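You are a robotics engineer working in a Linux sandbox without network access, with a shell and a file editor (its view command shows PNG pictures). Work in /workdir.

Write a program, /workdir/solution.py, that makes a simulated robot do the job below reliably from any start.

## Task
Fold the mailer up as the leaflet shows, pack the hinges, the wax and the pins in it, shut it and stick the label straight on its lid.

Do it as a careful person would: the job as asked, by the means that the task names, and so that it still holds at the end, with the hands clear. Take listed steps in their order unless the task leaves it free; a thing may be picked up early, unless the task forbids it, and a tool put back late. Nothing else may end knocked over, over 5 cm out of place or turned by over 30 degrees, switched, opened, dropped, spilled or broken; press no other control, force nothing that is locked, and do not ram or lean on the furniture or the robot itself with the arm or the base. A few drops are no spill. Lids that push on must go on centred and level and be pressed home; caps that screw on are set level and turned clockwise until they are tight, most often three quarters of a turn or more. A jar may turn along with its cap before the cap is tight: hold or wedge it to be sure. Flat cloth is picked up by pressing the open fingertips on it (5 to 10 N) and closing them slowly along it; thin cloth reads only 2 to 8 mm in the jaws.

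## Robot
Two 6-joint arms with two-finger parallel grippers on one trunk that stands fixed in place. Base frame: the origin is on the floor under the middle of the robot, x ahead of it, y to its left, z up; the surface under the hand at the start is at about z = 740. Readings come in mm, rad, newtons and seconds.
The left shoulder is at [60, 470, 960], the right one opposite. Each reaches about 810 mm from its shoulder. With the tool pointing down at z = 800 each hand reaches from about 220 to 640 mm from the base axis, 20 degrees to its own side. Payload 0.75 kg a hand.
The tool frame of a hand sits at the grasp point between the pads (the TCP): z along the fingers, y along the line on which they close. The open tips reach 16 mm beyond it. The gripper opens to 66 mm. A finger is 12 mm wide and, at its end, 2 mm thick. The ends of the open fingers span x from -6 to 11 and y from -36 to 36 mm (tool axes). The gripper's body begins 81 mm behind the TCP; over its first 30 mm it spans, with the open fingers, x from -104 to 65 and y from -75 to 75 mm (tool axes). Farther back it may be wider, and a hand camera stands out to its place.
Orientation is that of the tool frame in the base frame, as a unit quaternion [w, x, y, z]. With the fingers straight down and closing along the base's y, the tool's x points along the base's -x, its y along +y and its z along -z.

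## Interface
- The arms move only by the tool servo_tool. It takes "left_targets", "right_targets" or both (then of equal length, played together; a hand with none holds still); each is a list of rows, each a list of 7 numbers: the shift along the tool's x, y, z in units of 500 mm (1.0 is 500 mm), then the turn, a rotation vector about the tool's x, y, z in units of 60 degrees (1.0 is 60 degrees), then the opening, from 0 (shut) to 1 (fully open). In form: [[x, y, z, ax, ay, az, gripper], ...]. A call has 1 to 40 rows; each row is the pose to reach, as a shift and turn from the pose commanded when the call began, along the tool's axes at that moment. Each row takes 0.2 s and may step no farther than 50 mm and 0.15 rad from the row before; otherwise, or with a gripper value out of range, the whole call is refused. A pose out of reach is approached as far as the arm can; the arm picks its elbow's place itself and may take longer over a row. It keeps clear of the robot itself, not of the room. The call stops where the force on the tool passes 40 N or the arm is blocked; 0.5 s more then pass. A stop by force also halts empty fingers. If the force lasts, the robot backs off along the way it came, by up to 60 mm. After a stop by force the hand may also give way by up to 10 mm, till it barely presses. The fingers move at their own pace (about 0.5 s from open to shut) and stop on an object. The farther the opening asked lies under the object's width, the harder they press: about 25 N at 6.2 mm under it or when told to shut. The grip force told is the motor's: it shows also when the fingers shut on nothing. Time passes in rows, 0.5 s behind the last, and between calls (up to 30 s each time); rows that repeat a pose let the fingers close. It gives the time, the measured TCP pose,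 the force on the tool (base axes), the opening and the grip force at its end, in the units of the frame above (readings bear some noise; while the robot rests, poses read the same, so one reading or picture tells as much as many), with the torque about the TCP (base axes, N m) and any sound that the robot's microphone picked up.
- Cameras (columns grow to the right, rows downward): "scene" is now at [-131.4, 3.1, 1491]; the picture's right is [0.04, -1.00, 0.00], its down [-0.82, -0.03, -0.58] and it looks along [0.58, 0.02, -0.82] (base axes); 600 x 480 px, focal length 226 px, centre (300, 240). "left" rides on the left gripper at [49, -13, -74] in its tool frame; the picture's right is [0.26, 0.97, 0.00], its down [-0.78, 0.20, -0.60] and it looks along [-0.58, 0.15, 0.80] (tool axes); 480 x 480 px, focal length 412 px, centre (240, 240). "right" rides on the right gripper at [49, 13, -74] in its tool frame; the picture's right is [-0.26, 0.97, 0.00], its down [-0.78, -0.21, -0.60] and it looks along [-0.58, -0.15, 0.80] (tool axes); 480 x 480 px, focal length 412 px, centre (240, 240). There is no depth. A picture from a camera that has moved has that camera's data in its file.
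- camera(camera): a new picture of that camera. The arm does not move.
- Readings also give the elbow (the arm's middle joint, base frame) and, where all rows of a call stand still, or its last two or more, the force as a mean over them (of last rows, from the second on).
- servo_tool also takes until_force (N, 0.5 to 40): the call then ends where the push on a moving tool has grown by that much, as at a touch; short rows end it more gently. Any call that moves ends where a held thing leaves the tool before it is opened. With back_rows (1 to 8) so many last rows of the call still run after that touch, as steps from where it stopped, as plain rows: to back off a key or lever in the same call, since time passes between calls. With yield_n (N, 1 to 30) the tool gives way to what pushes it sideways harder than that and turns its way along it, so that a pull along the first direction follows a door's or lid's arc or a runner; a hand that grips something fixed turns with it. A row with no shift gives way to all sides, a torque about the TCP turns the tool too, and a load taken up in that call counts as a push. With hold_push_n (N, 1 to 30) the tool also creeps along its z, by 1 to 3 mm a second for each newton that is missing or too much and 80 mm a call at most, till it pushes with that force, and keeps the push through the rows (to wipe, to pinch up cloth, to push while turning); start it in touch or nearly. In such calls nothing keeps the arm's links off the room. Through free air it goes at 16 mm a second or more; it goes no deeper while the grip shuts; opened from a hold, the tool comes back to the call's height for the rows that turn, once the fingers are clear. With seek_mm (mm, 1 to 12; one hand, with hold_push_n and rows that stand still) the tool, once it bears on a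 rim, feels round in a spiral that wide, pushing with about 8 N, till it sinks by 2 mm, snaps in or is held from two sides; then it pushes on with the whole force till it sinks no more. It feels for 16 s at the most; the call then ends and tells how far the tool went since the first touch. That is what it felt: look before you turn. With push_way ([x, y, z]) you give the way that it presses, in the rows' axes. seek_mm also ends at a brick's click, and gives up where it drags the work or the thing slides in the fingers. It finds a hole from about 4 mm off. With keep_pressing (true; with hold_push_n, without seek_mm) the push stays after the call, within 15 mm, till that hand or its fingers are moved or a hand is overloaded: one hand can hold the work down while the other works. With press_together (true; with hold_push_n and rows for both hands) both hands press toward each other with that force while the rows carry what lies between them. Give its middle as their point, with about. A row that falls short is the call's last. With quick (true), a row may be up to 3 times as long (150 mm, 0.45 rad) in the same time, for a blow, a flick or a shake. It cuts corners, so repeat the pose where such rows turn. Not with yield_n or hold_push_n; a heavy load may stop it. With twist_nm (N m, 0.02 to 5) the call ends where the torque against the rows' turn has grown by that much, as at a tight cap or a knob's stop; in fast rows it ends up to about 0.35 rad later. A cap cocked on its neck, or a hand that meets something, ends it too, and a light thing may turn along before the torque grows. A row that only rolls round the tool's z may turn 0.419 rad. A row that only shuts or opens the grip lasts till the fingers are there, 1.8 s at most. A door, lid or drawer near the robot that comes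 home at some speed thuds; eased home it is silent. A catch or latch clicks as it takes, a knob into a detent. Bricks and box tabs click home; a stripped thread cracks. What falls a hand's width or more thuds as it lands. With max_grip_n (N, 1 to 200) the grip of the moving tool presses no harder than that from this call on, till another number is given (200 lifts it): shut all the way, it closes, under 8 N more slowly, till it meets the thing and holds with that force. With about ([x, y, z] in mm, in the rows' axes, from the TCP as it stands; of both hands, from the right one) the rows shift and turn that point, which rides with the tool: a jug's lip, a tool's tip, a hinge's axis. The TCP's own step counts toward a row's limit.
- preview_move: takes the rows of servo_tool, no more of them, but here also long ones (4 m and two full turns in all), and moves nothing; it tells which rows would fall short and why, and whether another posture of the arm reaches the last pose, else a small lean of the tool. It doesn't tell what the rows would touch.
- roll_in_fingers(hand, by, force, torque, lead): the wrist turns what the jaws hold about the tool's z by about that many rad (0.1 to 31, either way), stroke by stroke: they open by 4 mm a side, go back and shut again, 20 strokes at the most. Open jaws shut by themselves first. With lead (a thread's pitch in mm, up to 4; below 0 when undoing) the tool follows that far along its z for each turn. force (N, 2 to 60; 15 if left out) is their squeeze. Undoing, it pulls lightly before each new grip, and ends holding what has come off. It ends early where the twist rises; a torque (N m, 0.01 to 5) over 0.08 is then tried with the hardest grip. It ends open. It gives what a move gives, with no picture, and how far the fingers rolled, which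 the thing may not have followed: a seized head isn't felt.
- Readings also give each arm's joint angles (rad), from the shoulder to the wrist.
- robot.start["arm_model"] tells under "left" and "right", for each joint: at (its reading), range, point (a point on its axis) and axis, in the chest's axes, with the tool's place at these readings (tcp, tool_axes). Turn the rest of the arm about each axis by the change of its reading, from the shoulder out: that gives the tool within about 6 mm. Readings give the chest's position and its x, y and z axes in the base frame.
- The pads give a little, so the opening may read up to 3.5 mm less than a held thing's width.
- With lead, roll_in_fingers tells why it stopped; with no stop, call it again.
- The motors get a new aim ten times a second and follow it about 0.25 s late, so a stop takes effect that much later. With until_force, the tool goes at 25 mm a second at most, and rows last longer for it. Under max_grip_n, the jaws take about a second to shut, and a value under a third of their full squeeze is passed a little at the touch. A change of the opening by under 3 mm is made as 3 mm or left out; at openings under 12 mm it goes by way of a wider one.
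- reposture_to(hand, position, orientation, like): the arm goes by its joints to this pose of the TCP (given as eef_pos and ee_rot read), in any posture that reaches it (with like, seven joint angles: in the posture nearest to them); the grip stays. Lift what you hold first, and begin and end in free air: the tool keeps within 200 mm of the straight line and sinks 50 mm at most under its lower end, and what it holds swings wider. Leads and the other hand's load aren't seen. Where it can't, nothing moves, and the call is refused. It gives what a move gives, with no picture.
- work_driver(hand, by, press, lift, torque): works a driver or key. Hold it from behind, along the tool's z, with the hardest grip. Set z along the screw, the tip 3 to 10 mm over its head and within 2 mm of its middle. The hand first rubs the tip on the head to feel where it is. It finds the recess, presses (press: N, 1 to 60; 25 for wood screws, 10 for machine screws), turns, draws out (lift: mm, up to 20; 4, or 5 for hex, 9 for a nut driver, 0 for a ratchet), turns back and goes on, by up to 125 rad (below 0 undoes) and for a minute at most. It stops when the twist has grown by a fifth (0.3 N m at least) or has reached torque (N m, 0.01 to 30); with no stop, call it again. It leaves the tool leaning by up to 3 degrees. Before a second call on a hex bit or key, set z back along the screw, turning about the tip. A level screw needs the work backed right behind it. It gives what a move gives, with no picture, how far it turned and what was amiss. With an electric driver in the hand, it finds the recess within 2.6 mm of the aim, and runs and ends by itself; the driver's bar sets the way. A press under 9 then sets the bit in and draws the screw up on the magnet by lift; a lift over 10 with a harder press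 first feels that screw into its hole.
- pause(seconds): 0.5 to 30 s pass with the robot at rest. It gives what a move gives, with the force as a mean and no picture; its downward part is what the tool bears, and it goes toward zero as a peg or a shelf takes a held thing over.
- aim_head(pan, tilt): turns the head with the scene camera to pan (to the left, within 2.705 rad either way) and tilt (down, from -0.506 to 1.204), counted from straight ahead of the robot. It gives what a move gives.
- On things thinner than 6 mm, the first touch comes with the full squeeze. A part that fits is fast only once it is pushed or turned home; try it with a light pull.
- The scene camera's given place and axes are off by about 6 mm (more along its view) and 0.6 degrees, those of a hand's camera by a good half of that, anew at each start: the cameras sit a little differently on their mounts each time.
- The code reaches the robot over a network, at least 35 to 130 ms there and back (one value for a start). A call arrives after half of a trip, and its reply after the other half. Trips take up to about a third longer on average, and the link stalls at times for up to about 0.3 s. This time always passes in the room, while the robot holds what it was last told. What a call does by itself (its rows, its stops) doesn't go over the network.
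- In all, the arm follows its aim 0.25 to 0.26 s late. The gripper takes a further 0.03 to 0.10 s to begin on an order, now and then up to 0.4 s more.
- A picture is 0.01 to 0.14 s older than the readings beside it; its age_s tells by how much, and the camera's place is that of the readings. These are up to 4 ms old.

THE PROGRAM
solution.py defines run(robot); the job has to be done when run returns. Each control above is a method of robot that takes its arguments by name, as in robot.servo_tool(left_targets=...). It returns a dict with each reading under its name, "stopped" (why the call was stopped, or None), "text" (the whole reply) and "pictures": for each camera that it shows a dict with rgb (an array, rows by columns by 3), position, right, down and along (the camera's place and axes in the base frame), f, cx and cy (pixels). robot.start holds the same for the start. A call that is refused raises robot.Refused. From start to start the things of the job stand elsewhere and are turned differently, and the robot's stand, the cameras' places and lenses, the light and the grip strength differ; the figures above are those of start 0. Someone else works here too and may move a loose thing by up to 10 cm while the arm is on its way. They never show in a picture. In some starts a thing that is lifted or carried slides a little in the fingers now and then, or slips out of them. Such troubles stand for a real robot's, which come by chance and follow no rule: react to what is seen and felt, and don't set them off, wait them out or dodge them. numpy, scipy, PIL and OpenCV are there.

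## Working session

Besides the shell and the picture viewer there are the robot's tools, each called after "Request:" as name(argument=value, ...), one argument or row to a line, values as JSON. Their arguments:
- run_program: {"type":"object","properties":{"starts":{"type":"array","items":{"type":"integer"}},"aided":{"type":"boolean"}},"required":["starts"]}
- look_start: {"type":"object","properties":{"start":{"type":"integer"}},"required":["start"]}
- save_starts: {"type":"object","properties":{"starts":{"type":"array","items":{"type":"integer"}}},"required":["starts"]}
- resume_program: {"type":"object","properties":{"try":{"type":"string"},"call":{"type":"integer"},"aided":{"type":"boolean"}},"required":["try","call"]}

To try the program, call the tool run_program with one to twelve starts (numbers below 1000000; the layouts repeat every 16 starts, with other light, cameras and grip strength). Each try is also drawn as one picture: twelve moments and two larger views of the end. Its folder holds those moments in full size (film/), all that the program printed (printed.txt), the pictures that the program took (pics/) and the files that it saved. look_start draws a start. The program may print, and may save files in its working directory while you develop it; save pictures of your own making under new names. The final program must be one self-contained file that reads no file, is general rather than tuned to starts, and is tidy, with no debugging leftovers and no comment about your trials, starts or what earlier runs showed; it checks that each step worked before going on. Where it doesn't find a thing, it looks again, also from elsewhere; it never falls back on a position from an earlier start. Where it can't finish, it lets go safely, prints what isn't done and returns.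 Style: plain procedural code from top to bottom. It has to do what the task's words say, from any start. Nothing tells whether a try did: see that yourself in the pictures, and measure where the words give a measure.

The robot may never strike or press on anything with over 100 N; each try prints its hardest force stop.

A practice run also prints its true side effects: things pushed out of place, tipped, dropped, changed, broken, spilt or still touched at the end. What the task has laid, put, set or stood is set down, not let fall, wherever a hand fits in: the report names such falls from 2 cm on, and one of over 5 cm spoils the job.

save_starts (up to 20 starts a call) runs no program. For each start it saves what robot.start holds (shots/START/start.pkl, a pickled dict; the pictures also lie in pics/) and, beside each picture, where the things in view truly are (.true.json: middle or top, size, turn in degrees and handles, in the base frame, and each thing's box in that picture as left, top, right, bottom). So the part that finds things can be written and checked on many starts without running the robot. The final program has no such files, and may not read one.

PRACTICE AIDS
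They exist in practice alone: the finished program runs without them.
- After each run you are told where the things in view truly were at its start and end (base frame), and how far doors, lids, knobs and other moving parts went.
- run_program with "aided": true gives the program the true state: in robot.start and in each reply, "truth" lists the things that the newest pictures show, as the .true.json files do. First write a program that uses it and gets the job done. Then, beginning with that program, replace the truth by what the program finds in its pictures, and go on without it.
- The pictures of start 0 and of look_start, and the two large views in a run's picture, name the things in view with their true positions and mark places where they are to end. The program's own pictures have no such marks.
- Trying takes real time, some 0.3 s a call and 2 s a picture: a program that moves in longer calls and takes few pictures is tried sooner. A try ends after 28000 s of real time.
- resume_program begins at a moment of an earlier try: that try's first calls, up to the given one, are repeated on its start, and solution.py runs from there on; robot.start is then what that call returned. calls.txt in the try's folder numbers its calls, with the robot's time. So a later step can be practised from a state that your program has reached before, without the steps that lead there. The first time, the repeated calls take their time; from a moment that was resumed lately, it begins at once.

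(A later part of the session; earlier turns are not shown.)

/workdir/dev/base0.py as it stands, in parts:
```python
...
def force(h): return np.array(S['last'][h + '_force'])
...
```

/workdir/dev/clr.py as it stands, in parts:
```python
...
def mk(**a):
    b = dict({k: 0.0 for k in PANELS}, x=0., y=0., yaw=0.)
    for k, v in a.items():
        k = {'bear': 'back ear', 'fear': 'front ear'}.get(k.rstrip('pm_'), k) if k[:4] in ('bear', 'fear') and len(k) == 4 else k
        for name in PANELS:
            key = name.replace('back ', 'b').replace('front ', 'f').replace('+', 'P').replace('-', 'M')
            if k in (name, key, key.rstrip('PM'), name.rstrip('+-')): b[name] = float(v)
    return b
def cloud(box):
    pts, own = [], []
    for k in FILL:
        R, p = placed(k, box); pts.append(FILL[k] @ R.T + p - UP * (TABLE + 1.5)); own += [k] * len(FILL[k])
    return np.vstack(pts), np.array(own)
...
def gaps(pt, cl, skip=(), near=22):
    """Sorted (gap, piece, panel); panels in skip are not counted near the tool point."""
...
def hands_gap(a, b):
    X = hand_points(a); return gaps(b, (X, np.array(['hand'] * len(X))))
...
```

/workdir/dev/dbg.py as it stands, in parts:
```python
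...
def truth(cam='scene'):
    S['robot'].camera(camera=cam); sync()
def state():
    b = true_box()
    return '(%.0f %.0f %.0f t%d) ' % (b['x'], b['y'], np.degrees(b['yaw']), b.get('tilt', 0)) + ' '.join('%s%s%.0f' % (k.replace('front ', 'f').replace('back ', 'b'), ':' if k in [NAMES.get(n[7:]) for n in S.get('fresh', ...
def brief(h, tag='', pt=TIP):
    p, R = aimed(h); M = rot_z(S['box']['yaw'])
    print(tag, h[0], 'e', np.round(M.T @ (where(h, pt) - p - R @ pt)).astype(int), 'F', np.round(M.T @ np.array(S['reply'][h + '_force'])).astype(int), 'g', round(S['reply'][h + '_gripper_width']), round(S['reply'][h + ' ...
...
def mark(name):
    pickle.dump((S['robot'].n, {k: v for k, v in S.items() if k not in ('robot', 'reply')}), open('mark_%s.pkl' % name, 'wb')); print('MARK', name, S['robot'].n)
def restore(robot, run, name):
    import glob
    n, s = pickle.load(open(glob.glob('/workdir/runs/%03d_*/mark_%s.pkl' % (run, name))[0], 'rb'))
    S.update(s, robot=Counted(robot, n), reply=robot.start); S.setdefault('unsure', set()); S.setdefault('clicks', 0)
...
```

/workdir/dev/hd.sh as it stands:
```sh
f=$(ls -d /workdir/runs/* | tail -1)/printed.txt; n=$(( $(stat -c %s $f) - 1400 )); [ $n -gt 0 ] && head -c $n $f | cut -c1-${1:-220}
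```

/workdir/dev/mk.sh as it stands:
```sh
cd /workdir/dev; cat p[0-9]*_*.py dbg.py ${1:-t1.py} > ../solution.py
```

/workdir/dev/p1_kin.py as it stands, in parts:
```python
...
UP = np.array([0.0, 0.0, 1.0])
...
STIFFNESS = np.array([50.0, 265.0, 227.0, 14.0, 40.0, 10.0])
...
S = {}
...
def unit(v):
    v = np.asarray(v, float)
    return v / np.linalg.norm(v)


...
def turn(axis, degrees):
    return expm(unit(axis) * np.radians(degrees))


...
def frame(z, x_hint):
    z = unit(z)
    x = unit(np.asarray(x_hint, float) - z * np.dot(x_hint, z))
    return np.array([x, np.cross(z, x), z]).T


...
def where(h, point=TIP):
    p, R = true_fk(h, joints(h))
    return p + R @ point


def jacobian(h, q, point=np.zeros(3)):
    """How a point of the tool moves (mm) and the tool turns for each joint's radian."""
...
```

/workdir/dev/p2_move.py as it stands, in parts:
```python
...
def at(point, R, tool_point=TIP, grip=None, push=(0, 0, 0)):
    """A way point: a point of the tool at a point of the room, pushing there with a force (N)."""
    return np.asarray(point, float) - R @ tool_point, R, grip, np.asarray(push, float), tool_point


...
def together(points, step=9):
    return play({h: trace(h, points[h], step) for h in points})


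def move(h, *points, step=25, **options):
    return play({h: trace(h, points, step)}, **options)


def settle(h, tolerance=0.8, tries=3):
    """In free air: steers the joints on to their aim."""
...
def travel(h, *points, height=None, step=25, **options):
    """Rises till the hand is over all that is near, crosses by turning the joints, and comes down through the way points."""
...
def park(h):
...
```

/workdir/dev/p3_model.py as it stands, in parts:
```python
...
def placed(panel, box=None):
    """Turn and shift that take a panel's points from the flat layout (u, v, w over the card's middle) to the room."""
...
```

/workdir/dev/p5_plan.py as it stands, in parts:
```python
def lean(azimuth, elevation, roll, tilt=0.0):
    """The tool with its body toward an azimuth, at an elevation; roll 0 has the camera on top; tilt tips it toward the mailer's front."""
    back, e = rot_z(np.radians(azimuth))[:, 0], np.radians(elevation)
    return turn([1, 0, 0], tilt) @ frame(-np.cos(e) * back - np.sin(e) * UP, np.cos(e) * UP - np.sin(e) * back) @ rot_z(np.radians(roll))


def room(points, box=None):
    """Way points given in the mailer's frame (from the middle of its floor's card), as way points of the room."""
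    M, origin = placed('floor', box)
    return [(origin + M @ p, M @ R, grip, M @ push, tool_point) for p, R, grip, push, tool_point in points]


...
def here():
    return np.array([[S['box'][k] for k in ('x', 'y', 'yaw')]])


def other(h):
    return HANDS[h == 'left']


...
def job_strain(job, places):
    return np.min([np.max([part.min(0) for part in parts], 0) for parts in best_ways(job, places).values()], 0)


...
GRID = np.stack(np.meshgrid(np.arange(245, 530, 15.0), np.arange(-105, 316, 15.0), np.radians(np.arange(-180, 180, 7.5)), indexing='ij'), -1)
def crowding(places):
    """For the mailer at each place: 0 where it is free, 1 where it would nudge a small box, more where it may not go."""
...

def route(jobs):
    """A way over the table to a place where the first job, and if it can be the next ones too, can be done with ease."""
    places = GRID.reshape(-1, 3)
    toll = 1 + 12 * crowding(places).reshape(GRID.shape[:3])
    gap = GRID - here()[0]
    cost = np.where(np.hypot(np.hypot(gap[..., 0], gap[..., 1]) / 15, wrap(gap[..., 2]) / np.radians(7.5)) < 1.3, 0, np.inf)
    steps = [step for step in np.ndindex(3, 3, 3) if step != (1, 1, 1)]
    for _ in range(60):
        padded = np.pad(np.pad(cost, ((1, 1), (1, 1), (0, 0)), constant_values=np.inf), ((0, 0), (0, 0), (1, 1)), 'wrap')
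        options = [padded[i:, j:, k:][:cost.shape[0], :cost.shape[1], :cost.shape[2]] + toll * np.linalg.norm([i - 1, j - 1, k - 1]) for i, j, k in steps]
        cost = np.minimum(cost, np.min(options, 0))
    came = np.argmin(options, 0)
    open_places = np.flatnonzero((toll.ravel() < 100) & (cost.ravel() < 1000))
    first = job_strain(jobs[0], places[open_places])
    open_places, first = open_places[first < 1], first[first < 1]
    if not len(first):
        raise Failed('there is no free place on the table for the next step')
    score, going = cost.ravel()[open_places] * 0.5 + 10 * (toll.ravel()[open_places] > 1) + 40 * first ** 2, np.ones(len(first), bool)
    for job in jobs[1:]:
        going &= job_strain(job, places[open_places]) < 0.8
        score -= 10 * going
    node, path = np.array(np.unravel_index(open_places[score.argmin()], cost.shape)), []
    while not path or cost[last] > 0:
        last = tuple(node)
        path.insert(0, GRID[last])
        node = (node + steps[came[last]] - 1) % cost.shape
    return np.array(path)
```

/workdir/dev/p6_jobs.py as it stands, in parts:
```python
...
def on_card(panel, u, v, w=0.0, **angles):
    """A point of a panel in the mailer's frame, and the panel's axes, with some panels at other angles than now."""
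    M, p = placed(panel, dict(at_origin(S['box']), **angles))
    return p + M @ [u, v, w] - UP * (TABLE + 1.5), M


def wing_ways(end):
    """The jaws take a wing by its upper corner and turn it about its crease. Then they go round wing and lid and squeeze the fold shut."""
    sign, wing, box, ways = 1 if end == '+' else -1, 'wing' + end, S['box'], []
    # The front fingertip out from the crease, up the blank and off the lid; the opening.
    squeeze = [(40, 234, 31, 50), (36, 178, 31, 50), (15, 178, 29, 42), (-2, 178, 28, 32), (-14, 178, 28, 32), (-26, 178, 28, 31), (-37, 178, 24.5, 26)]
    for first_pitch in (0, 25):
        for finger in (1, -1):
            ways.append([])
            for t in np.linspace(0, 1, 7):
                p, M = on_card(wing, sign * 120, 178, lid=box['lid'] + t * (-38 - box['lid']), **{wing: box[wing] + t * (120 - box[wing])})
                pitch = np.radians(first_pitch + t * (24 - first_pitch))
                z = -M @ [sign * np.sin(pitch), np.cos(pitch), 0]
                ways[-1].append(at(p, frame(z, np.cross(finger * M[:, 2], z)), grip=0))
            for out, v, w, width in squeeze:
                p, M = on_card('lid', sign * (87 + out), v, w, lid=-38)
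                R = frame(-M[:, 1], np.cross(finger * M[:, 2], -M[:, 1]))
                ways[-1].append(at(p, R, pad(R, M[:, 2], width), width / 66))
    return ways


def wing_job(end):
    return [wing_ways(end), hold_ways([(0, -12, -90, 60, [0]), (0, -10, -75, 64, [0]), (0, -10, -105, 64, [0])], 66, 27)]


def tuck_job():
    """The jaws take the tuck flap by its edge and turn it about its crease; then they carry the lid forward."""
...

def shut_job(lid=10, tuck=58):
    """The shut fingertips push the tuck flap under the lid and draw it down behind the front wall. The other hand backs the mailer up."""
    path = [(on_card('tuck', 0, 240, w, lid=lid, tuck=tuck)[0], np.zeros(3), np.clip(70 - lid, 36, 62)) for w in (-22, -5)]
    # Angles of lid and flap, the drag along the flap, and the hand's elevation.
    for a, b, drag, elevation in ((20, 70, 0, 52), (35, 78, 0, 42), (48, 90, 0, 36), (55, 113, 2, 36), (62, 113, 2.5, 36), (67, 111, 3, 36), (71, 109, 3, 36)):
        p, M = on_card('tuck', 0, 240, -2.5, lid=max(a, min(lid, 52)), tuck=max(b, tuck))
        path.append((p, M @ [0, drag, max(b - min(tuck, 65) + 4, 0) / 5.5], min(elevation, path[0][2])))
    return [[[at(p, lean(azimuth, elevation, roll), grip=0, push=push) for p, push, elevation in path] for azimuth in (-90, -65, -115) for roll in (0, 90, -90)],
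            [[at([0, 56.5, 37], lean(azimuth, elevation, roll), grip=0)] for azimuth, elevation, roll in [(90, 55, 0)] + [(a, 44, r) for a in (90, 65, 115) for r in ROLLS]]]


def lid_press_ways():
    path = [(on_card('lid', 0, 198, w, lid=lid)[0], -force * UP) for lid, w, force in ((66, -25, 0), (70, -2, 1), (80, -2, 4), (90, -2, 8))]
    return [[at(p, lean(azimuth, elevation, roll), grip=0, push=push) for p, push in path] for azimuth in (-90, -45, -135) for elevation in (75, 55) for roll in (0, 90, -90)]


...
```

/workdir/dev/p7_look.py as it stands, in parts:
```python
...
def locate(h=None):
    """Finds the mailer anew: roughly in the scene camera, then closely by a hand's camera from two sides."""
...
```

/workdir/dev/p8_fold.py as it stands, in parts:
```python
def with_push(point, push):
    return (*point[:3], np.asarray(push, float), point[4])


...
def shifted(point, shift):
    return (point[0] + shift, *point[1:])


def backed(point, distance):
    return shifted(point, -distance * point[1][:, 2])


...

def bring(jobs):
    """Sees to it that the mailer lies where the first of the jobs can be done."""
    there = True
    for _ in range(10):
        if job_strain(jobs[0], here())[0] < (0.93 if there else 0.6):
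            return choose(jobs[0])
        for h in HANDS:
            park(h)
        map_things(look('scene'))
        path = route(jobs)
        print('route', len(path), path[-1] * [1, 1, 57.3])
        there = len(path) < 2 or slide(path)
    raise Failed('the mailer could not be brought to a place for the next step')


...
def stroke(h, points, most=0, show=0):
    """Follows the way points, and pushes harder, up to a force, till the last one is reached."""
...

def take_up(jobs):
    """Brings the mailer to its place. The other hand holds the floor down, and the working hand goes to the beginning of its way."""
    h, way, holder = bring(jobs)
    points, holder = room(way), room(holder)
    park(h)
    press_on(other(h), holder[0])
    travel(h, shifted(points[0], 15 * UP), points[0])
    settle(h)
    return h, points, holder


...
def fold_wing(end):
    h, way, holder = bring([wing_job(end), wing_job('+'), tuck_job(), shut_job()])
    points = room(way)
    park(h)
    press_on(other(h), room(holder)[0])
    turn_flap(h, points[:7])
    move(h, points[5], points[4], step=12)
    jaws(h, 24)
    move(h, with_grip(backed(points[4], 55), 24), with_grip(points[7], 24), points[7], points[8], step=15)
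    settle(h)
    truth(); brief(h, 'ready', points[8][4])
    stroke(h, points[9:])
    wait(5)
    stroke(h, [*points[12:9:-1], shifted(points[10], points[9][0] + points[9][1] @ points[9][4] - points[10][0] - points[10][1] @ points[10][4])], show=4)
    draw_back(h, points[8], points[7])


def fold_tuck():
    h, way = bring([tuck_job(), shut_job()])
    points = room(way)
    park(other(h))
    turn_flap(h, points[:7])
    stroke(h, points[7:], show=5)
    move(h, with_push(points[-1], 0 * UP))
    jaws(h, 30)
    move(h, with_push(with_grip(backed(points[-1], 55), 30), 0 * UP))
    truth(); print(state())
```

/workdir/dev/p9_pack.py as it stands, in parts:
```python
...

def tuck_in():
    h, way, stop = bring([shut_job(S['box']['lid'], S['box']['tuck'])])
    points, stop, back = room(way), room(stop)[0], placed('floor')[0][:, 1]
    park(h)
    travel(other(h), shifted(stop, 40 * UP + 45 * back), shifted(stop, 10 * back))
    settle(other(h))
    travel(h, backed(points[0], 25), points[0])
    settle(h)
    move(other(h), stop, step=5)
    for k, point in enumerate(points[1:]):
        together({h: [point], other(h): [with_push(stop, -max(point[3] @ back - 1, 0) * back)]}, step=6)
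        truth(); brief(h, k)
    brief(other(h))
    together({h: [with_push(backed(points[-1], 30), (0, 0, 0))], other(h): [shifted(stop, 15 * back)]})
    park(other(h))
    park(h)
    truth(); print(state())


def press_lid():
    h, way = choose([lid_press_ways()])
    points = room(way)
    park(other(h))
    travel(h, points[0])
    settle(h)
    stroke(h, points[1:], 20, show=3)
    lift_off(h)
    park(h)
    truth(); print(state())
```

Request:
resume_program(
  try="072_start7",
  call=709,
  aided=true,
)

```text
start 7: the program ran to its end; ended at 1892 s after 88 calls; force stops 0; side effects: none; picture: runs/076_start7/film.png
truly, at the start (base frame, mm): mailer middle [365.0, 29.0, 741.0], turned -107.0 degrees; hinges middle [320.0, 397.0, 753.0], turned -41.0 degrees; mailer inside top [369.0, 28.0, 743.0], turned -107.0 degrees; wax middle [482.0, 465.0, 750.0], turned -83.0 degrees; pins middle [619.0, 186.0, 752.0], turned 80.0 degrees; label middle [417.0, -301.0, 815.0], turned -75.0 degrees; mailer left inner wall middle [420.0, 207.0, 741.0], turned to 0.0 degrees (shut 90.0, open 0.0); mailer left wall top middle [411.0, 179.0, 741.0], turned to 0.0 degrees (shut 90.0, open 0.0); mailer left front ear middle [324.0, 166.0, 741.0], turned to -0.0 degrees (shut 90.0, open 0.0); mailer left outer wall middle [402.0, 149.0, 741.0], turned to -0.0 degrees (shut 90.0, open 0.0); mailer right front ear middle [253.0, -61.0, 741.0], turned to -0.0 degrees (shut 90.0, open 0.0); mailer right outer wall middle [327.0, -92.0, 741.0], turned to -0.0 degrees (shut 90.0, open 0.0); mailer front wall middle [287.0, 53.0, 741.0], turned to 0.0 degrees (shut 90.0, open 0.0); mailer right wall top middle [318.0, -121.0, 741.0], turned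 to 0.0 degrees (shut 90.0, open 0.0); mailer left back ear middle [477.0, 118.0, 741.0], turned to 0.0 degrees (shut 90.0, open 0.0); mailer right inner wall middle [309.0, -150.0, 741.0], turned to 0.0 degrees (shut 90.0, open 0.0)
truly, at the end (base frame, mm): mailer middle [480.0, -83.0, 741.0], turned 38.0 degrees; hinges middle [439.0, -106.0, 756.0], turned -53.0 degrees; mailer inside top [477.0, -80.0, 743.0], turned 38.0 degrees; wax middle [474.0, -76.0, 753.0], turned -52.0 degrees; pins middle [515.0, -45.0, 755.0], turned 132.0 degrees; label middle [418.0, -300.0, 815.0], turned -75.0 degrees; mailer tuck flap middle [403.0, 17.0, 901.0], turned to 24.6 degrees (shut 90.0, open 0.0); mailer lid middle [426.0, -14.0, 837.0], turned to -38.2 degrees (shut 90.0, open 0.0); mailer left lid wing middle [361.0, -82.0, 850.0], turned to 70.4 degrees (shut 90.0, open 0.0); mailer right lid wing middle [509.0, 33.0, 850.0], turned to 69.8 degrees (shut 90.0, open 0.0); mailer front wall middle [513.0, -126.0, 769.0], turned to 89.5 degrees (shut 90.0, open 0.0); mailer left wall top middle [404.0, -141.0, 796.0], turned to 90.7 degrees (shut 90.0, open 0.0); mailer right wall top middle [555.0, -25.0, 797.0], turned to 89.7 degrees (shut 90.0, open 0.0); mailer right front ear middle [574.0, -49.0, 768.0], turned to 89.5 degrees (shut 90.0, open 0.0); mailer left inner wall middle [407.0, -139.0, 769.0], turned to 88.6 degrees (shut 90.0, open 0.0); mailer right inner wall middle [552.0, -27.0, 770.0], turned to 89.5 degrees (shut 90.0, open 0.0)
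truly, parts that move: mailer left inner wall turns from 90 (shut) to 0 (open) degrees: 0 at the start, 0 to 88.6 on the way, 88.6 at the end; mailer left wall top turns from 90 (shut) to 0 (open) degrees: 0 at the start, 0 to 90.7 on the way, 90.7 at the end; mailer left front ear turns from 90 (shut) to 0 (open) degrees: -0 at the start, -0 to 89.5 on the way, 89.5 at the end; mailer left outer wall turns from 90 (shut) to 0 (open) degrees: -0 at the start, -0 to 89.5 on the way, 89.5 at the end; mailer right front ear turns from 90 (shut) to 0 (open) degrees: -0 at the start, -0 to 89.5 on the way, 89.5 at the end; mailer right outer wall turns from 90 (shut) to 0 (open) degrees: -0 at the start, -0 to 89.5 on the way, 89.5 at the end; mailer front wall turns from 90 (shut) to 0 (open) degrees: 0 at the start, 0 to 90.1 on the way, 89.5 at the end; mailer right wall top turns from 90 (shut) to 0 (open) degrees: 0 at the start, 0 to 89.7 on the way, 89.7 at the end
route 11 [485.  -75.   37.5]
slid 11/11 r e [ 2 -4 -1] F [ 1  2 -3] g 36 0 (481 -82 37 t0) lid:-37 tuck?20
seen [2.  4.3 0.5] 148 0.86 0.35
seen [1.7 4.3 0.5] 192 0.8 0.35
end 0.0 N l e [-3  0  0] F [-1 -9 -1] g 2 21 (481 -82 37 t0) lid:-36 tuck:19 wing-:119
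ready l e [0 0 1] F [1 5 1] g 54 0 (481 -82 37 t0) lid?-36 tuck?19 wing-:67
end 0.0 N l e [-8  3 -2] F [-2 -9 -2] g 26 0 (481 -82 37 t0) lid:-42 tuck:19 wing-:150
eased l e [-2  1 -2] F [1 3 3] g 50 1 (481 -82 37 t0) lid?-42 tuck?19 wing-:70
nudged l e [ 0  1 -1] F [ 0 -1  4] g 50 1 (481 -82 37 t0) lid?-42 tuck?19 wing-:70
(481 -82 37 t0) lid:-38 tuck?19 wing-:70
seen [0.5 4.3 0.9] 73 0.6 0.24
seen [1.2 3.9 0.6] 162 0.83 0.48
end 0.0 N l e [-1  0  1] F [  1 -12   3] g 2 20 (481 -82 38 t0) lid:-37 tuck:25 wing-?70 wing+:120
ready l e [ 2  1 -3] F [ 3 -7 -2] g 54 0 (481 -82 38 t0) lid:-38 tuck?25 wing-?70 wing+:68
end 0.0 N l e [ 7  2 -1] F [ 4 -8 -2] g 26 0 (481 -82 38 t0) lid:-41 tuck:25 wing-?70 wing+:149
eased l e [ 0 -1  3] F [-1  4  4] g 51 1 (481 -82 38 t0) lid:-46 tuck?25 wing-?70 wing+:73
nudged l e [-2 -2  3] F [0 1 1] g 50 0 (481 -82 38 t0) lid:-44 tuck?25 wing-?70 wing+:74
(480 -83 38 t0) lid:-38 tuck?25 wing-:70 wing+:70
seen [ 0.6  3.7 -0.1] 88 0.63 0.51
seen [ 0.7  3.5 -0.2] 203 0.85 0.57
MARK wings2 797
```

```bash
cd /workdir; python - <<'E'
s=open('dev/p6_jobs.py').read()
s=s.replace("[(40, 234, 34, 54), (36, 178, 34, 54), (14, 178, 34, 50), (-2, 178, 35, 44), (-14, 178, 33, 38), (-26, 178, 29, 32), (-37, 178, 24.5, 26)]",
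 "[(40, 234, 31, 50), (36, 178, 31, 50), (15, 178, 29, 42), (-2, 178, 28, 32), (-14, 178, 28, 32), (-26, 178, 28, 31), (-37, 178, 24.5, 26)]")
open('dev/p6_jobs.py','w').write(s)
s=open('dev/p8_fold.py').read()
s=s.replace('''    move(h, *points[12:8:-1], step=4)
    truth(); brief(h, 'eased', points[9][4])
    move(h, points[10], points[9], step=3)
    truth(); brief(h, 'nudged', points[9][4])
''','''    stroke(h, [*points[12:9:-1], shifted(points[10], points[9][0] + points[9][1] @ points[9][4] - points[10][0] - points[10][1] @ points[10][4])], show=4)
''')
s=s.replace("h, way, holder = bring([wing_job(end), wing_job('+'), tuck_job(), shut_job()])","h, way, holder = bring([wing_job(end), wing_job('+'), tuck_job(), shut_job()])")
open('dev/p8_fold.py','w').write(s)
E
sh dev/mk.sh
```

```text
(no output)
```

Request:
resume_program(
  try="072_start7",
  call=709,
  aided=true,
)

```text
start 7: the program ran to its end; ended at 2028 s after 176 calls; force stops 0; side effects: none; picture: runs/077_start7/film.png
truly, at the start (base frame, mm): mailer middle [365.0, 29.0, 741.0], turned -107.0 degrees; hinges middle [320.0, 397.0, 753.0], turned -41.0 degrees; mailer inside top [369.0, 28.0, 743.0], turned -107.0 degrees; wax middle [482.0, 465.0, 750.0], turned -83.0 degrees; pins middle [619.0, 186.0, 752.0], turned 80.0 degrees; label middle [417.0, -301.0, 815.0], turned -75.0 degrees; mailer left inner wall middle [420.0, 207.0, 741.0], turned to 0.0 degrees (shut 90.0, open 0.0); mailer left wall top middle [411.0, 179.0, 741.0], turned to 0.0 degrees (shut 90.0, open 0.0); mailer left front ear middle [324.0, 166.0, 741.0], turned to -0.0 degrees (shut 90.0, open 0.0); mailer left outer wall middle [402.0, 149.0, 741.0], turned to -0.0 degrees (shut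 90.0, open 0.0); mailer right front ear middle [253.0, -61.0, 741.0], turned to -0.0 degrees (shut 90.0, open 0.0); mailer right outer wall middle [327.0, -92.0, 741.0], turned to -0.0 degrees (shut 90.0, open 0.0); mailer front wall middle [287.0, 53.0, 741.0], turned to 0.0 degrees (shut 90.0, open 0.0); mailer right wall top middle [318.0, -121.0, 741.0], turned to 0.0 degrees (shut 90.0, open 0.0); mailer left back ear middle [477.0, 118.0, 741.0], turned to 0.0 degrees (shut 90.0, open 0.0); mailer right inner wall middle [309.0, -150.0, 741.0], turned to 0.0 degrees (shut 90.0, open 0.0)
truly, at the end (base frame, mm): mailer middle [462.0, -59.0, 741.0], turned 35.0 degrees; hinges middle [415.0, -91.0, 756.0], turned -55.0 degrees; wax middle [455.0, -59.0, 753.0], turned -51.0 degrees; pins middle [497.0, -21.0, 755.0], turned 139.0 degrees; label middle [414.0, -305.0, 815.0], turned -75.0 degrees; label feeder middle [461.0, -293.0, 777.0], turned -75.0 degrees
truly, parts that move: mailer left inner wall turns from 90 (shut) to 0 (open) degrees: 0 at the start, 0 to 88.6 on the way, 88.6 at the end; mailer left wall top turns from 90 (shut) to 0 (open) degrees: 0 at the start, 0 to 90.7 on the way, 90.6 at the end; mailer left front ear turns from 90 (shut) to 0 (open) degrees: -0 at the start, -0 to 89.5 on the way, 89.5 at the end; mailer left outer wall turns from 90 (shut) to 0 (open) degrees: -0 at the start, -0 to 89.5 on the way, 89.5 at the end; mailer right front ear turns from 90 (shut) to 0 (open) degrees: -0 at the start, -0 to 89.5 on the way, 89.5 at the end; mailer right outer wall turns from 90 (shut) to 0 (open) degrees: -0 at the start, -0 to 89.5 on the way, 89.5 at the end; mailer front wall turns from 90 (shut) to 0 (open) degrees: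 0 at the start, 0 to 90.1 on the way, 89.5 at the end; mailer right wall top turns from 90 (shut) to 0 (open) degrees: 0 at the start, 0 to 89.7 on the way, 89.7 at the end
-?87 wing+:142
1 l e [-17   0   1] F [-5  6  2] g 31 2 (482 -82 37 t0) lid:-40 tuck:19 wing-?87 wing+:142
2 l e [1 2 1] F [-1  4  1] g 31 0 (482 -82 37 t0) lid:-41 tuck:19 wing-?87 wing+:110
3 l e [-1  3 -1] F [-1  7  1] g 31 0 (482 -82 37 t0) lid:-39 tuck?19 wing-?87 wing+:87
end 0.0 N l e [-1  3 -1] F [-1  7  1] g 31 0 (482 -82 37 t0) lid:-39 tuck?19 wing-?87 wing+:87
(481 -83 37 t0) lid:-38 tuck?19 wing-:87 wing+:87
seen [0.7 4.5 0.6] 92 0.66 0.51
seen [0.8 4.1 0.7] 183 0.82 0.63
MARK wings2 809
end 2.0 N r e [-3  3 -3] F [-5  0  4] g 2 20 (478 -85 38 t0) lid:-41 tuck:110 wing-:87 wing+:87
0 r e [-3  3 -3] F [ 2  1 -1] g 2 20 (478 -86 38 t0) lid:-29 tuck:98 wing-:87 wing+:87
1 r e [-4  7 -4] F [-3  3  4] g 2 20 (478 -87 38 t0) lid:-21 tuck:91 wing-:87 wing+:87
2 r e [-4  9 -3] F [-6  3  5] g 2 20 (479 -88 38 t0) lid:-12 tuck:83 wing-:87 wing+:87
3 r e [-2  7  0] F [-6  2  7] g 2 21 (481 -88 39 t0) tuck:74 wing-:87 wing+:87
4 r e [-2  1  0] F [-6  1  9] g 2 22 (481 -88 39 t0) lid:15 tuck:62 wing-:87 wing+:87
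end 2.0 N r e [-2  1  0] F [-6  1  9] g 2 22 (481 -88 39 t0) lid:15 tuck:62 wing-:87 wing+:87
(481 -87 38 t0) tuck:62 wing-:87 wing+:87
seen [2.1 3.3 0.7] 264 0.79 0.41
seen [2.2 3.5 0.7] 184 0.68 0.57
MARK tuck 836
0 r e [-3  3 -5] F [-4  1  2] g 0 25 (481 -87 38 t0) lid:6 tuck:63 wing-:87 wing+:87
1 r e [-2 -1 -6] F [1 0 4] g 0 25 (481 -87 38 t0) lid:27 tuck:70 wing-:87 wing+:87
2 r e [-4  3 -7] F [ 1 -2  5] g 0 25 (480 -87 38 t0) lid:41 tuck:85 wing-:87 wing+:87
3 r e [-3  2 -4] F [-9 -5  7] g 0 26 (483 -87 38 t0) lid:54 tuck:96 wing-:88 wing+:88
4 r e [-3 22  4] F [ -2 -10  17] g 0 25 (486 -93 38 t0) lid:20 tuck:64 wing-:87 wing+:87
5 r e [ 0 45  5] F [ 4 -5  9] g 0 25 (487 -93 38 t0) lid:20 tuck:64 wing-:87 wing+:87
6 r e [ 1 51  8] F [ 4 -3 10] g 0 26 (487 -93 38 t0) lid:20 tuck:64 wing-:87 wing+:87
7 r e [ 1 54  9] F [ 7 -3 10] g 0 25 (487 -93 38 t0) lid:20 tuck:64 wing-:87 wing+:87
 l e [ 0 -8  6] F [1 1 1] g 0 23 (487 -93 38 t0) lid:20 tuck:64 wing-:87 wing+:87
(487 -93 38 t0) lid?20 tuck?64 wing-?87 wing+?87
MARK press 871
0 r e [-3  0 -3] F [-1 -1  5] g 0 26 (464 -61 36 t0) lid:60 tuck:81 wing-:88 wing+:88
1 r e [ -6  -3 -10] F [ 1 -2  3] g 0 26 (464 -61 36 t0) lid:68 tuck:82 wing-:88 wing+:88
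2 r e [-12  -3 -17] F [ 1 -1  6] g 0 26 (462 -59 35 t0) lid:34 tuck:64 wing-:87 wing+?88
end 8.0 N r e [-12  -3 -17] F [ 1 -1  6] g 0 26 (462 -59 35 t0) lid:34 tuck:64 wing-:87 wing+?88
(462 -59 35 t0) lid?34 tuck?64 wing-?87 wing+?87
MARK label 885
```

```bash
cd /workdir; sh dev/hd.sh 150; ls runs/077_start7/pics | grep png | tail -22; cat dev/crop.py
```

```text
route 11 [485.  -75.   37.5]
slid 11/11 r e [ 1 -1 -1] F [1 0 0] g 36 0 (483 -81 37 t0) lid:-36 tuck?20
seen [1.2 4.2 0.6] 146 0.86 0.47
seen [1.3 3.9 0.5] 191 0.78 0.48
end 0.0 N l e [-3 -1  1] F [ -1 -11   3] g 2 20 (483 -81 37 t0) lid:-36 tuck:18 wing-:119
ready l e [0 0 0] F [ 0  0 -3] g 50 0 (483 -81 37 t0) lid?-36 tuck?18 wing-:67
end 0.0 N l e [-8  2 -3] F [-1 -7 -1] g 26 0 (483 -81 37 t0) lid:-42 tuck:19 wing-:150
0 l e [ 4 -2 -1] F [1 3 3] g 31 1 (483 -81 37 t0) lid:-40 tuck:19 wing-:142
1 l e [15 -2 -1] F [3 6 1] g 31 1 (483 -81 37 t0) lid:-40 tuck:19 wing-:142
2 l e [-4  1 -1] F [2 6 1] g 31 0 (483 -81 37 t0) lid:-41 tuck:19 wing-:108
3 l e [-2  2 -2] F [2 6 1] g 31 0 (483 -81 37 t0) lid?-41 tuck?19 wing-:88
end 0.0 N l e [-2  2 -2] F [2 6 1] g 31 0 (483 -81 37 t0) lid?-41 tuck?19 wing-:88
(482 -82 37 t0) lid:-38 tuck?19 wing-:87
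seen [0.8 4.7 0.5] 70 0.59 0.3
seen [1.6 4.6 0.6] 165 0.86 0.5
end 0.0 N l e [-1 -1  1] F [  1 -10  -1] g 2 20 (482 -82 37 t0) lid:-36 tuck:19 wing-?87 wing+:120
ready l e [-2 -2  1] F [ 1 -5  1] g 50 0 (482 -82 37 t0) lid:-38 tuck?19 wing-?87 wing+:68
end 0.0 N l e [ 7  2 -1] F [ 2 -8 -2] g 26 0 (482 -82 37 t0) lid:-41 tuck:19 wing-?87 wing+:149
0 l e [-6  2  0] F [-3  6  2] g 31 1 (482 -82 37 t0) lid:-41 tuck:19 wing-?87 wing+:142
1 l e [-17   0   1] F [-5  6  2] g 31 2 (482 -82 37 t0) lid:-40 tuck:19 wing-?87 wing+:142
2 l e [1 2 1] F [-1  4  1] g 31 0 (482 -82 37 t0) lid:-41 tuck:19 wing-?87 wing+:110
3 l e [-1  3 -1] F [-1  7  1] g 31 0 (482 -82 37 t0) lid:-39 tuck?19 wing-?87 wing+:87
end 0.0 N l e [-1  3 -1] F [-1  7  1] g 31 0 (482 -82 37 t0) lid:-39 tuck?19 wing-?87 wing+:87
(481 -83 37 t0) lid:-38 tuck?19 wing-:87 wing+:87
seen [0.7 4.5 0.6] 92 0.66 0.51
seen [0.8 4.1 0.7] 183 0.82 0.63
MARK wings2 809
end 2.0 N r e [-3  3 -3] F [-5  0  4] g 2 20 (478 -85 38 t0) lid:-41 tuck:110 wing-:87 wing+:87
0 r e [-3  3 -3] F [ 2  1 -1] g 2 20 (478 -86 38 t0) lid:-29 tuck:98 wing-:87 wing+:87
1 r e [-4  7 -4] F [-3  3  4] g 2 20 (478 -87 38 t0) lid:-21 tuck:91 wing-:87 wing+:87
2 r e [-4  9 -3] F [-6  3  5] g 2 20 (479 -88 38 t0) lid:-12 tuck:83 wing-:87 wing+:87
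3 r e [-2  7  0] F [-6  2  7] g 2 21 (481 -88 39 t0) tuck:74 wing-:87 wing+:87
4 r e [-2  1  0] F [-6  1  9] g 2 22 (481 -88 39 t0) lid:15 tuck:62 wing-:87 wing+:87
end 2.0 N r e [-2  1  0] F [-6  1  9] g 2 22 (481 -88 39 t0) lid:15 tuck:6
899_scene.png
901_scene.png
903_scene.png
905_scene.png
906_scene.png
910_scene.png
912_right.png
914_right.png
929_scene.png
931_scene.png
933_scene.png
935_scene.png
937_scene.png
939_scene.png
941_scene.png
943_scene.png
949_scene.png
955_scene.png
957_scene.png
959_scene.png
960_scene.png
963_scene.png
import sys
from PIL import Image, ImageDraw
import os
# crop.py out cols scale x0 y0 x1 y1 files
out=sys.argv[1]; cols=int(sys.argv[2]); sc=float(sys.argv[3]); b=tuple(map(int,sys.argv[4:8])); fs=sys.argv[8:]
ims=[Image.open(f).convert('RGB').crop(b) for f in fs]
ims=[im.resize((int(im.width*sc),int(im.height*sc)),Image.LANCZOS) for im in ims]
w,h=ims[0].size
W=Image.new('RGB',(w*cols,h*((len(ims)+cols-1)//cols)))
for i,im in enumerate(ims):
    d=ImageDraw.Draw(im); d.rectangle((0,0,70,12),fill=(0,0,0)); d.text((2,1),os.path.basename(fs[i])[:-4],fill=(255,255,0))
    W.paste(im,((i%cols)*w,(i//cols)*h))
W.save(out)
```

View /workdir/runs/077_start7/film.png

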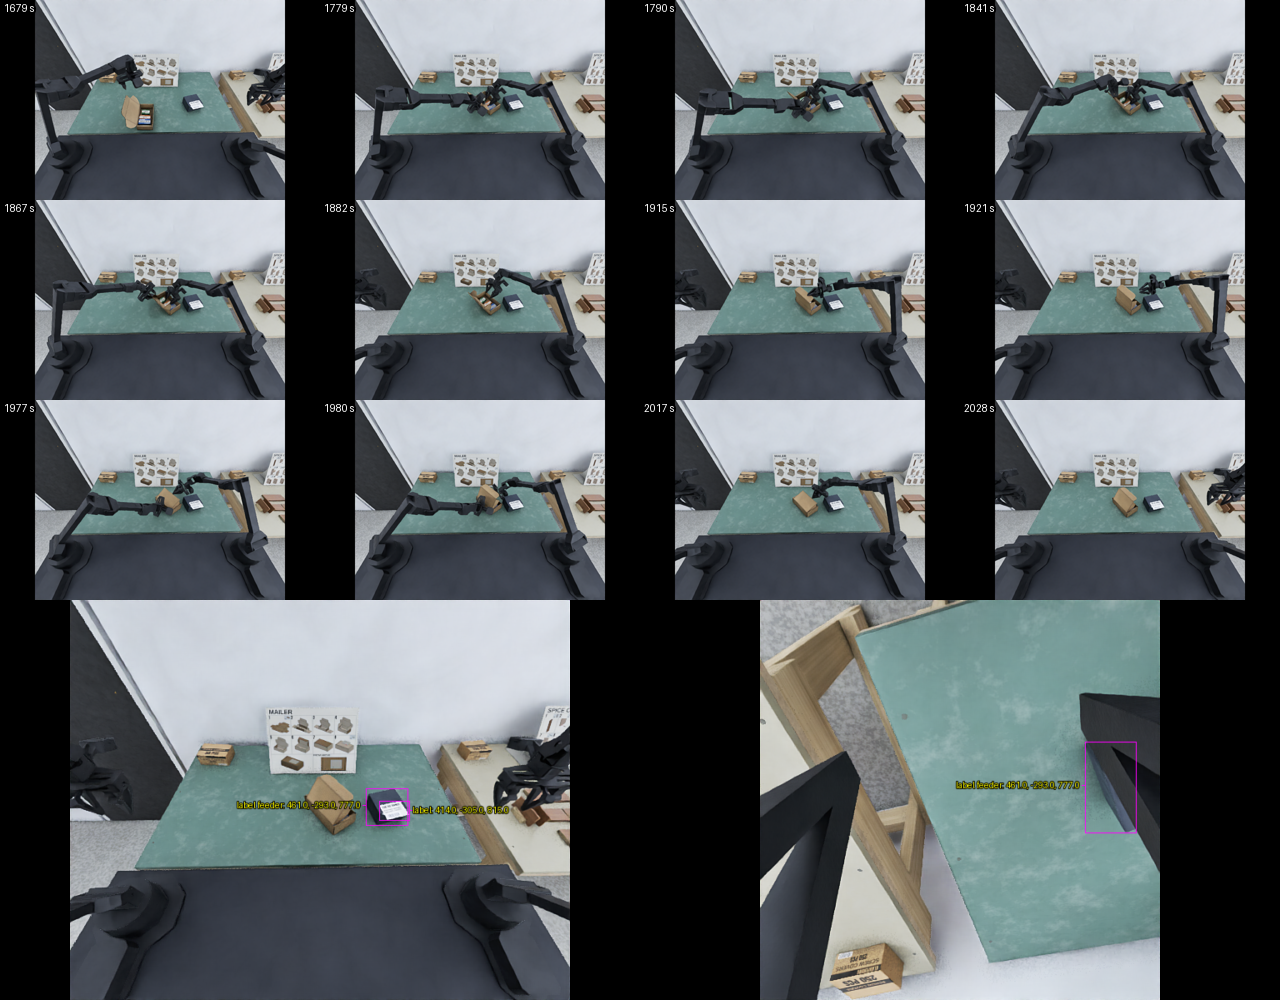

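```bash
cd /workdir; python - <<'E'
s=open('dev/p6_jobs.py').read()
s=s.replace("[(40, 234, 31, 50), (36, 178, 31, 50), (15, 178, 29, 42), (-2, 178, 28, 32), (-14, 178, 28, 32), (-26, 178, 28, 31), (-37, 178, 24.5, 26)]",
 "[(40, 234, 31, 50), (36, 178, 31, 50), (16, 178, 29, 42), (0, 178, 28, 32), (-11, 178, 26, 29), (-19, 178, 22, 24), (-24, 178, 16, 16)]")
a=s.index('def shut_job'); b=s.index('def lid_press_ways')
s=s[:a]+'''def cradle_ways():
    """One open finger stands behind the back wall; the hand rocks about it, so that the other finger brings the lid down."""
    heel, ways = np.array([0.0, 56.5, 43.0]), []
    for finger in (1, -1):
        for tilt in (0, -20, 20, -35, 35):
            ways.append([])
            for lid in (53, 60, 66, 72, 81, 90):
                line = on_card('lid', 0, 109, -2, lid=lid)[0] + np.arange(40, 70, 0.5)[:, None] * on_card('lid', 0, 0, lid=lid)[1][:, 1] - heel
                across = unit(line[np.abs(np.linalg.norm(line, axis=1) - 66).argmin()])
                z = turn(across, tilt) @ np.cross([1, 0, 0], across)
                R = frame(z, np.cross(finger * across, z))
                ways[-1].append(at(heel, R, np.array([2 - 5 * np.sign(np.round(R[2, 0], 1)), -33.0 * finger, 16]), 1))
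    return ways


def shut_job(lid=5, tuck=62):
    """The shut fingertips bear the lid down by its tuck flap. Once the other hand has the lid, they push the flap under it and behind the front wall."""
    lid = min(lid, 50)
    # Angles of lid and flap, the fingertips' place on the flap and off it, and the hand's elevation.
    stages = [(lid, tuck, 228, -24, 66 - lid / 3)] + [(a, tuck + (a - lid) / 8, 228, -3, 66 - a / 3) for a in np.linspace(lid, 50, 4)]
    stages += [(53, tuck, 244, -9, 44), (53, max(tuck, 85), 244, -2.5, 38)] + [(a, b, 244, -2.5, 36) for a, b in ((53, 100), (53, 115), (60, 114), (66, 112), (72, 108))]
    return [[[at(on_card('tuck', 0, v, w, lid=a, tuck=b)[0], lean(azimuth, elevation, roll), grip=0) for a, b, v, w, elevation in stages]
             for azimuth in (-90, -65, -115) for roll in (0, 90, -90)], cradle_ways()]


'''+s[b:]
open('dev/p6_jobs.py','w').write(s)
s=open('dev/p8_fold.py').read()
s=s.replace('''    stroke(h, [*points[12:9:-1], shifted(points[10], points[9][0] + points[9][1] @ points[9][4] - points[10][0] - points[10][1] @ points[10][4])], show=4)
''','''    stroke(h, points[12:8:-1], show=4)
''')
s=s.replace('''def take_up(jobs):''','''def firmly(goals, most=14, tries=4):
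    """Takes hands to their way points against a springy load: what a hand falls short, it makes up by pushing, up to a force."""
    pushes = {h: S['push'][h] for h in goals}
    for _ in range(tries):
        together({h: [with_push(goals[h], pushes[h])] for h in goals}, step=5)
        worst = 0
        for h, (p, R, _, _, tip) in goals.items():
            short, J = p + R @ tip - where(h, tip), jacobian(h, S['aim'][h], tip)[:3]
            push = pushes[h] + 800 * np.linalg.solve(J / STIFFNESS @ J.T, short)
            pushes[h], worst = push * min(1, most / np.linalg.norm(push)), max(worst, np.linalg.norm(short))
        if worst < 2.5:
            break


def take_up(jobs):''')
open('dev/p8_fold.py','w').write(s)
s=open('dev/p9_pack.py').read()
a=s.index('def tuck_in'); b=s.index('def press_lid')
s=s[:a]+'''def tuck_in():
    h, way, cradle = bring([shut_job(S['box']['lid'], S['box']['tuck'])])
    g, points, cradle = other(h), room(way), room(cradle)
    park(h)
    travel(g, backed(cradle[0], 110))
    travel(h, points[0])
    settle(h)
    stroke(h, points[1:5], show=2)
    move(g, backed(cradle[0], 12), step=12)
    settle(g)
    move(g, cradle[0], step=4)
    truth(); brief(g, 'cradle', cradle[0][4])
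    move(h, points[5], step=6)
    for k, (point, rest) in enumerate(zip(points[6:], cradle[:1] * 2 + cradle)):
        firmly({h: point, g: rest}, tries=4 if k == 2 else 2)
        truth(); brief(h, k); brief(g, k, rest[4]); print(placed('floor')[0].T @ S['push'][h], placed('floor')[0].T @ S['push'][g])
    together({h: [with_push(backed(points[-1], 40), 0 * UP)], g: [with_push(cradle[3], S['push'][g] * UP)]})
    for rest in cradle[4:]:
        firmly({g: rest}, tries=2)
        truth(); brief(g, 'down', rest[4])
    move(g, backed(cradle[-1], 30))
    park(g)
    park(h)
    truth(); print(state())


'''+s[b:]
open('dev/p9_pack.py','w').write(s)
E
cat > dev/t1.py <<'E'
def run(robot):
    restore(robot, 77, 'tuck'); S['only'] = ['lid', 'tuck']
    tuck_in()
    mark('press')
    if S['box']['lid'] < 65: return
    press_lid()
    mark('label')
E
sh dev/mk.sh; cat > dev/c6.py <<'E'
exec(open('/workdir/dev/clr.py').read())
n, s = pickle.load(open('/workdir/runs/077_start7/mark_tuck.pkl', 'rb')); S.update(s)
places = GRID.reshape(-1, 3); free = crowding(places) < 1
def tell(name, ok):
    print(name, ok.sum(), [(int(y), int((ok & (abs(np.degrees(places[:, 2]) - y) < 1)).sum())) for y in np.unique(np.round(np.degrees(places[ok, 2])))][::2], ok.any() and (np.unique(places[ok, 0])[[0, -1]], np.unique(places[ok, 1])[[0, -1]]))
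A, B = job = shut_job(0, 62)
print(here(), job_strain(job, here()))
tell('shut', (job_strain(job, places) < 0.8) & free)
base = dict(front=90, back=90, wing=88, fear=90, bear=90, outer=90, top=90, inner=90)
ang = [(0, 62), (0, 62), (17, 64), (33, 66), (50, 68), (53, 62), (53, 85), (53, 100), (53, 115), (60, 114), (66, 112), (72, 108)]
cls = [cloud(mk(**dict(base, lid=l, tuck=t))) for l, t in ang]
print([min(gaps(p, cl, ['tuck'], 9)[0] + (i,) for i, (p, cl) in enumerate(zip(w, cls))) for w in A])
cls = [cloud(mk(**dict(base, lid=l, tuck=100))) for l in (53, 60, 66, 72, 81, 90)]
print([min([x for x in gaps(p, cl) if x[1][0] != 'f'][0] for p, cl in zip(w, cls)) for w in B])
print([min(hands_gap(q[i], w[j])[0][0] for q in A for i, j in ((4, 0), (8, 0), (11, 3))) for w in B])
print([np.degrees(np.arcsin(-p[1][2, 2])) for p in B[0]], B[0][0][1][:, 2])
E
python dev/c6.py
```

```text
[[483.2 -83.5   0.7]] [1.7]
shut 1329 [(-180, 28), (-165, 39), (-150, 48), (-135, 48), (-120, 18), (-105, 2), (-68, 9), (-53, 22), (-38, 52), (-22, 44), (-7, 28), (7, 41), (22, 40), (38, 41), (53, 49), (68, 4), (105, 2), (120, 26), (135, 41), (150, 40), (165, 48)] (array([335., 470.]), array([-105.,  150.]))
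[(-1, 'f+1', 'tuck', 1), (-1, 'f+1', 'tuck', 1), (-1, 'f-1', 'tuck', 1), (-2, 'f-1', 'tuck', 1), (-1, 'f+1', 'front', 11), (-1, 'f-1', 'tuck', 1), (-1, 'f+1', 'tuck', 1), (0, 'f+1', 'front', 11), (-1, 'f-1', 'front', 11)]
[(76, 'cam', 'back'), (43, 'cam', 'outer+'), (53, 'rail', 'back'), (22, 'cam', 'outer+'), (39, 'rail', 'back'), (76, 'cam', 'back'), (53, 'rail', 'back'), (43, 'cam', 'outer-'), (39, 'rail', 'back'), (22, 'cam', 'outer-')]
[38, 36, 36, 34, 34, 38, 36, 36, 34, 34]
[np.float64(46.01234189989088), np.float64(51.946551874878814), np.float64(57.184584688118264), np.float64(62.50217366182508), np.float64(70.64064720382144), np.float64(78.99153236427101)] [ 0.  -0.7 -0.7]
```

```bash
cd /workdir; python - <<'E'
s=open('dev/p6_jobs.py').read()
s=s.replace("[(a, b, 244, -2.5, 36) for a, b in ((53, 100), (53, 115), (60, 114), (66, 112), (72, 108))]","[(a, b, v, -2.5, 36) for a, b, v in ((53, 100, 244), (53, 115, 244), (60, 114, 243), (66, 112, 240), (71, 108, 238))]")
open('dev/p6_jobs.py','w').write(s)
s=open('dev/p5_plan.py').read()
s=s.replace("def route(jobs):","def route(jobs, count):").replace("first = job_strain(jobs[0], places[open_places])","first = np.max([job_strain(job, places[open_places]) for job in jobs[:count]], 0)").replace("for job in jobs[1:]:","for job in jobs[count:]:")
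open('dev/p5_plan.py','w').write(s)
s=open('dev/p8_fold.py').read()
s=s.replace("def bring(jobs):","def bring(jobs, count=1):").replace("if job_strain(jobs[0], here())[0] < (0.93 if there else 0.6):","if max(job_strain(job, here())[0] for job in jobs[:count]) < (0.93 if there else 0.6):").replace("path = route(jobs)","path = route(jobs, count)")
s=s.replace("h, way = bring([tuck_job(), shut_job()])","h, way = bring([tuck_job(), shut_job()], 2)").replace("stroke(h, points[7:], show=5)","stroke(h, points[7:])")
open('dev/p8_fold.py','w').write(s)
E
cat > dev/t1.py <<'E'
def run(robot):
    restore(robot, 77, 'wings2'); S['only'] = ['lid', 'tuck']
    fold_tuck(); locate()
    mark('tuck')
    tuck_in()
    mark('press')
    if S['box']['lid'] < 65: return
    press_lid()
    mark('label')
E
sh dev/mk.sh
```

```text
(no output)
```

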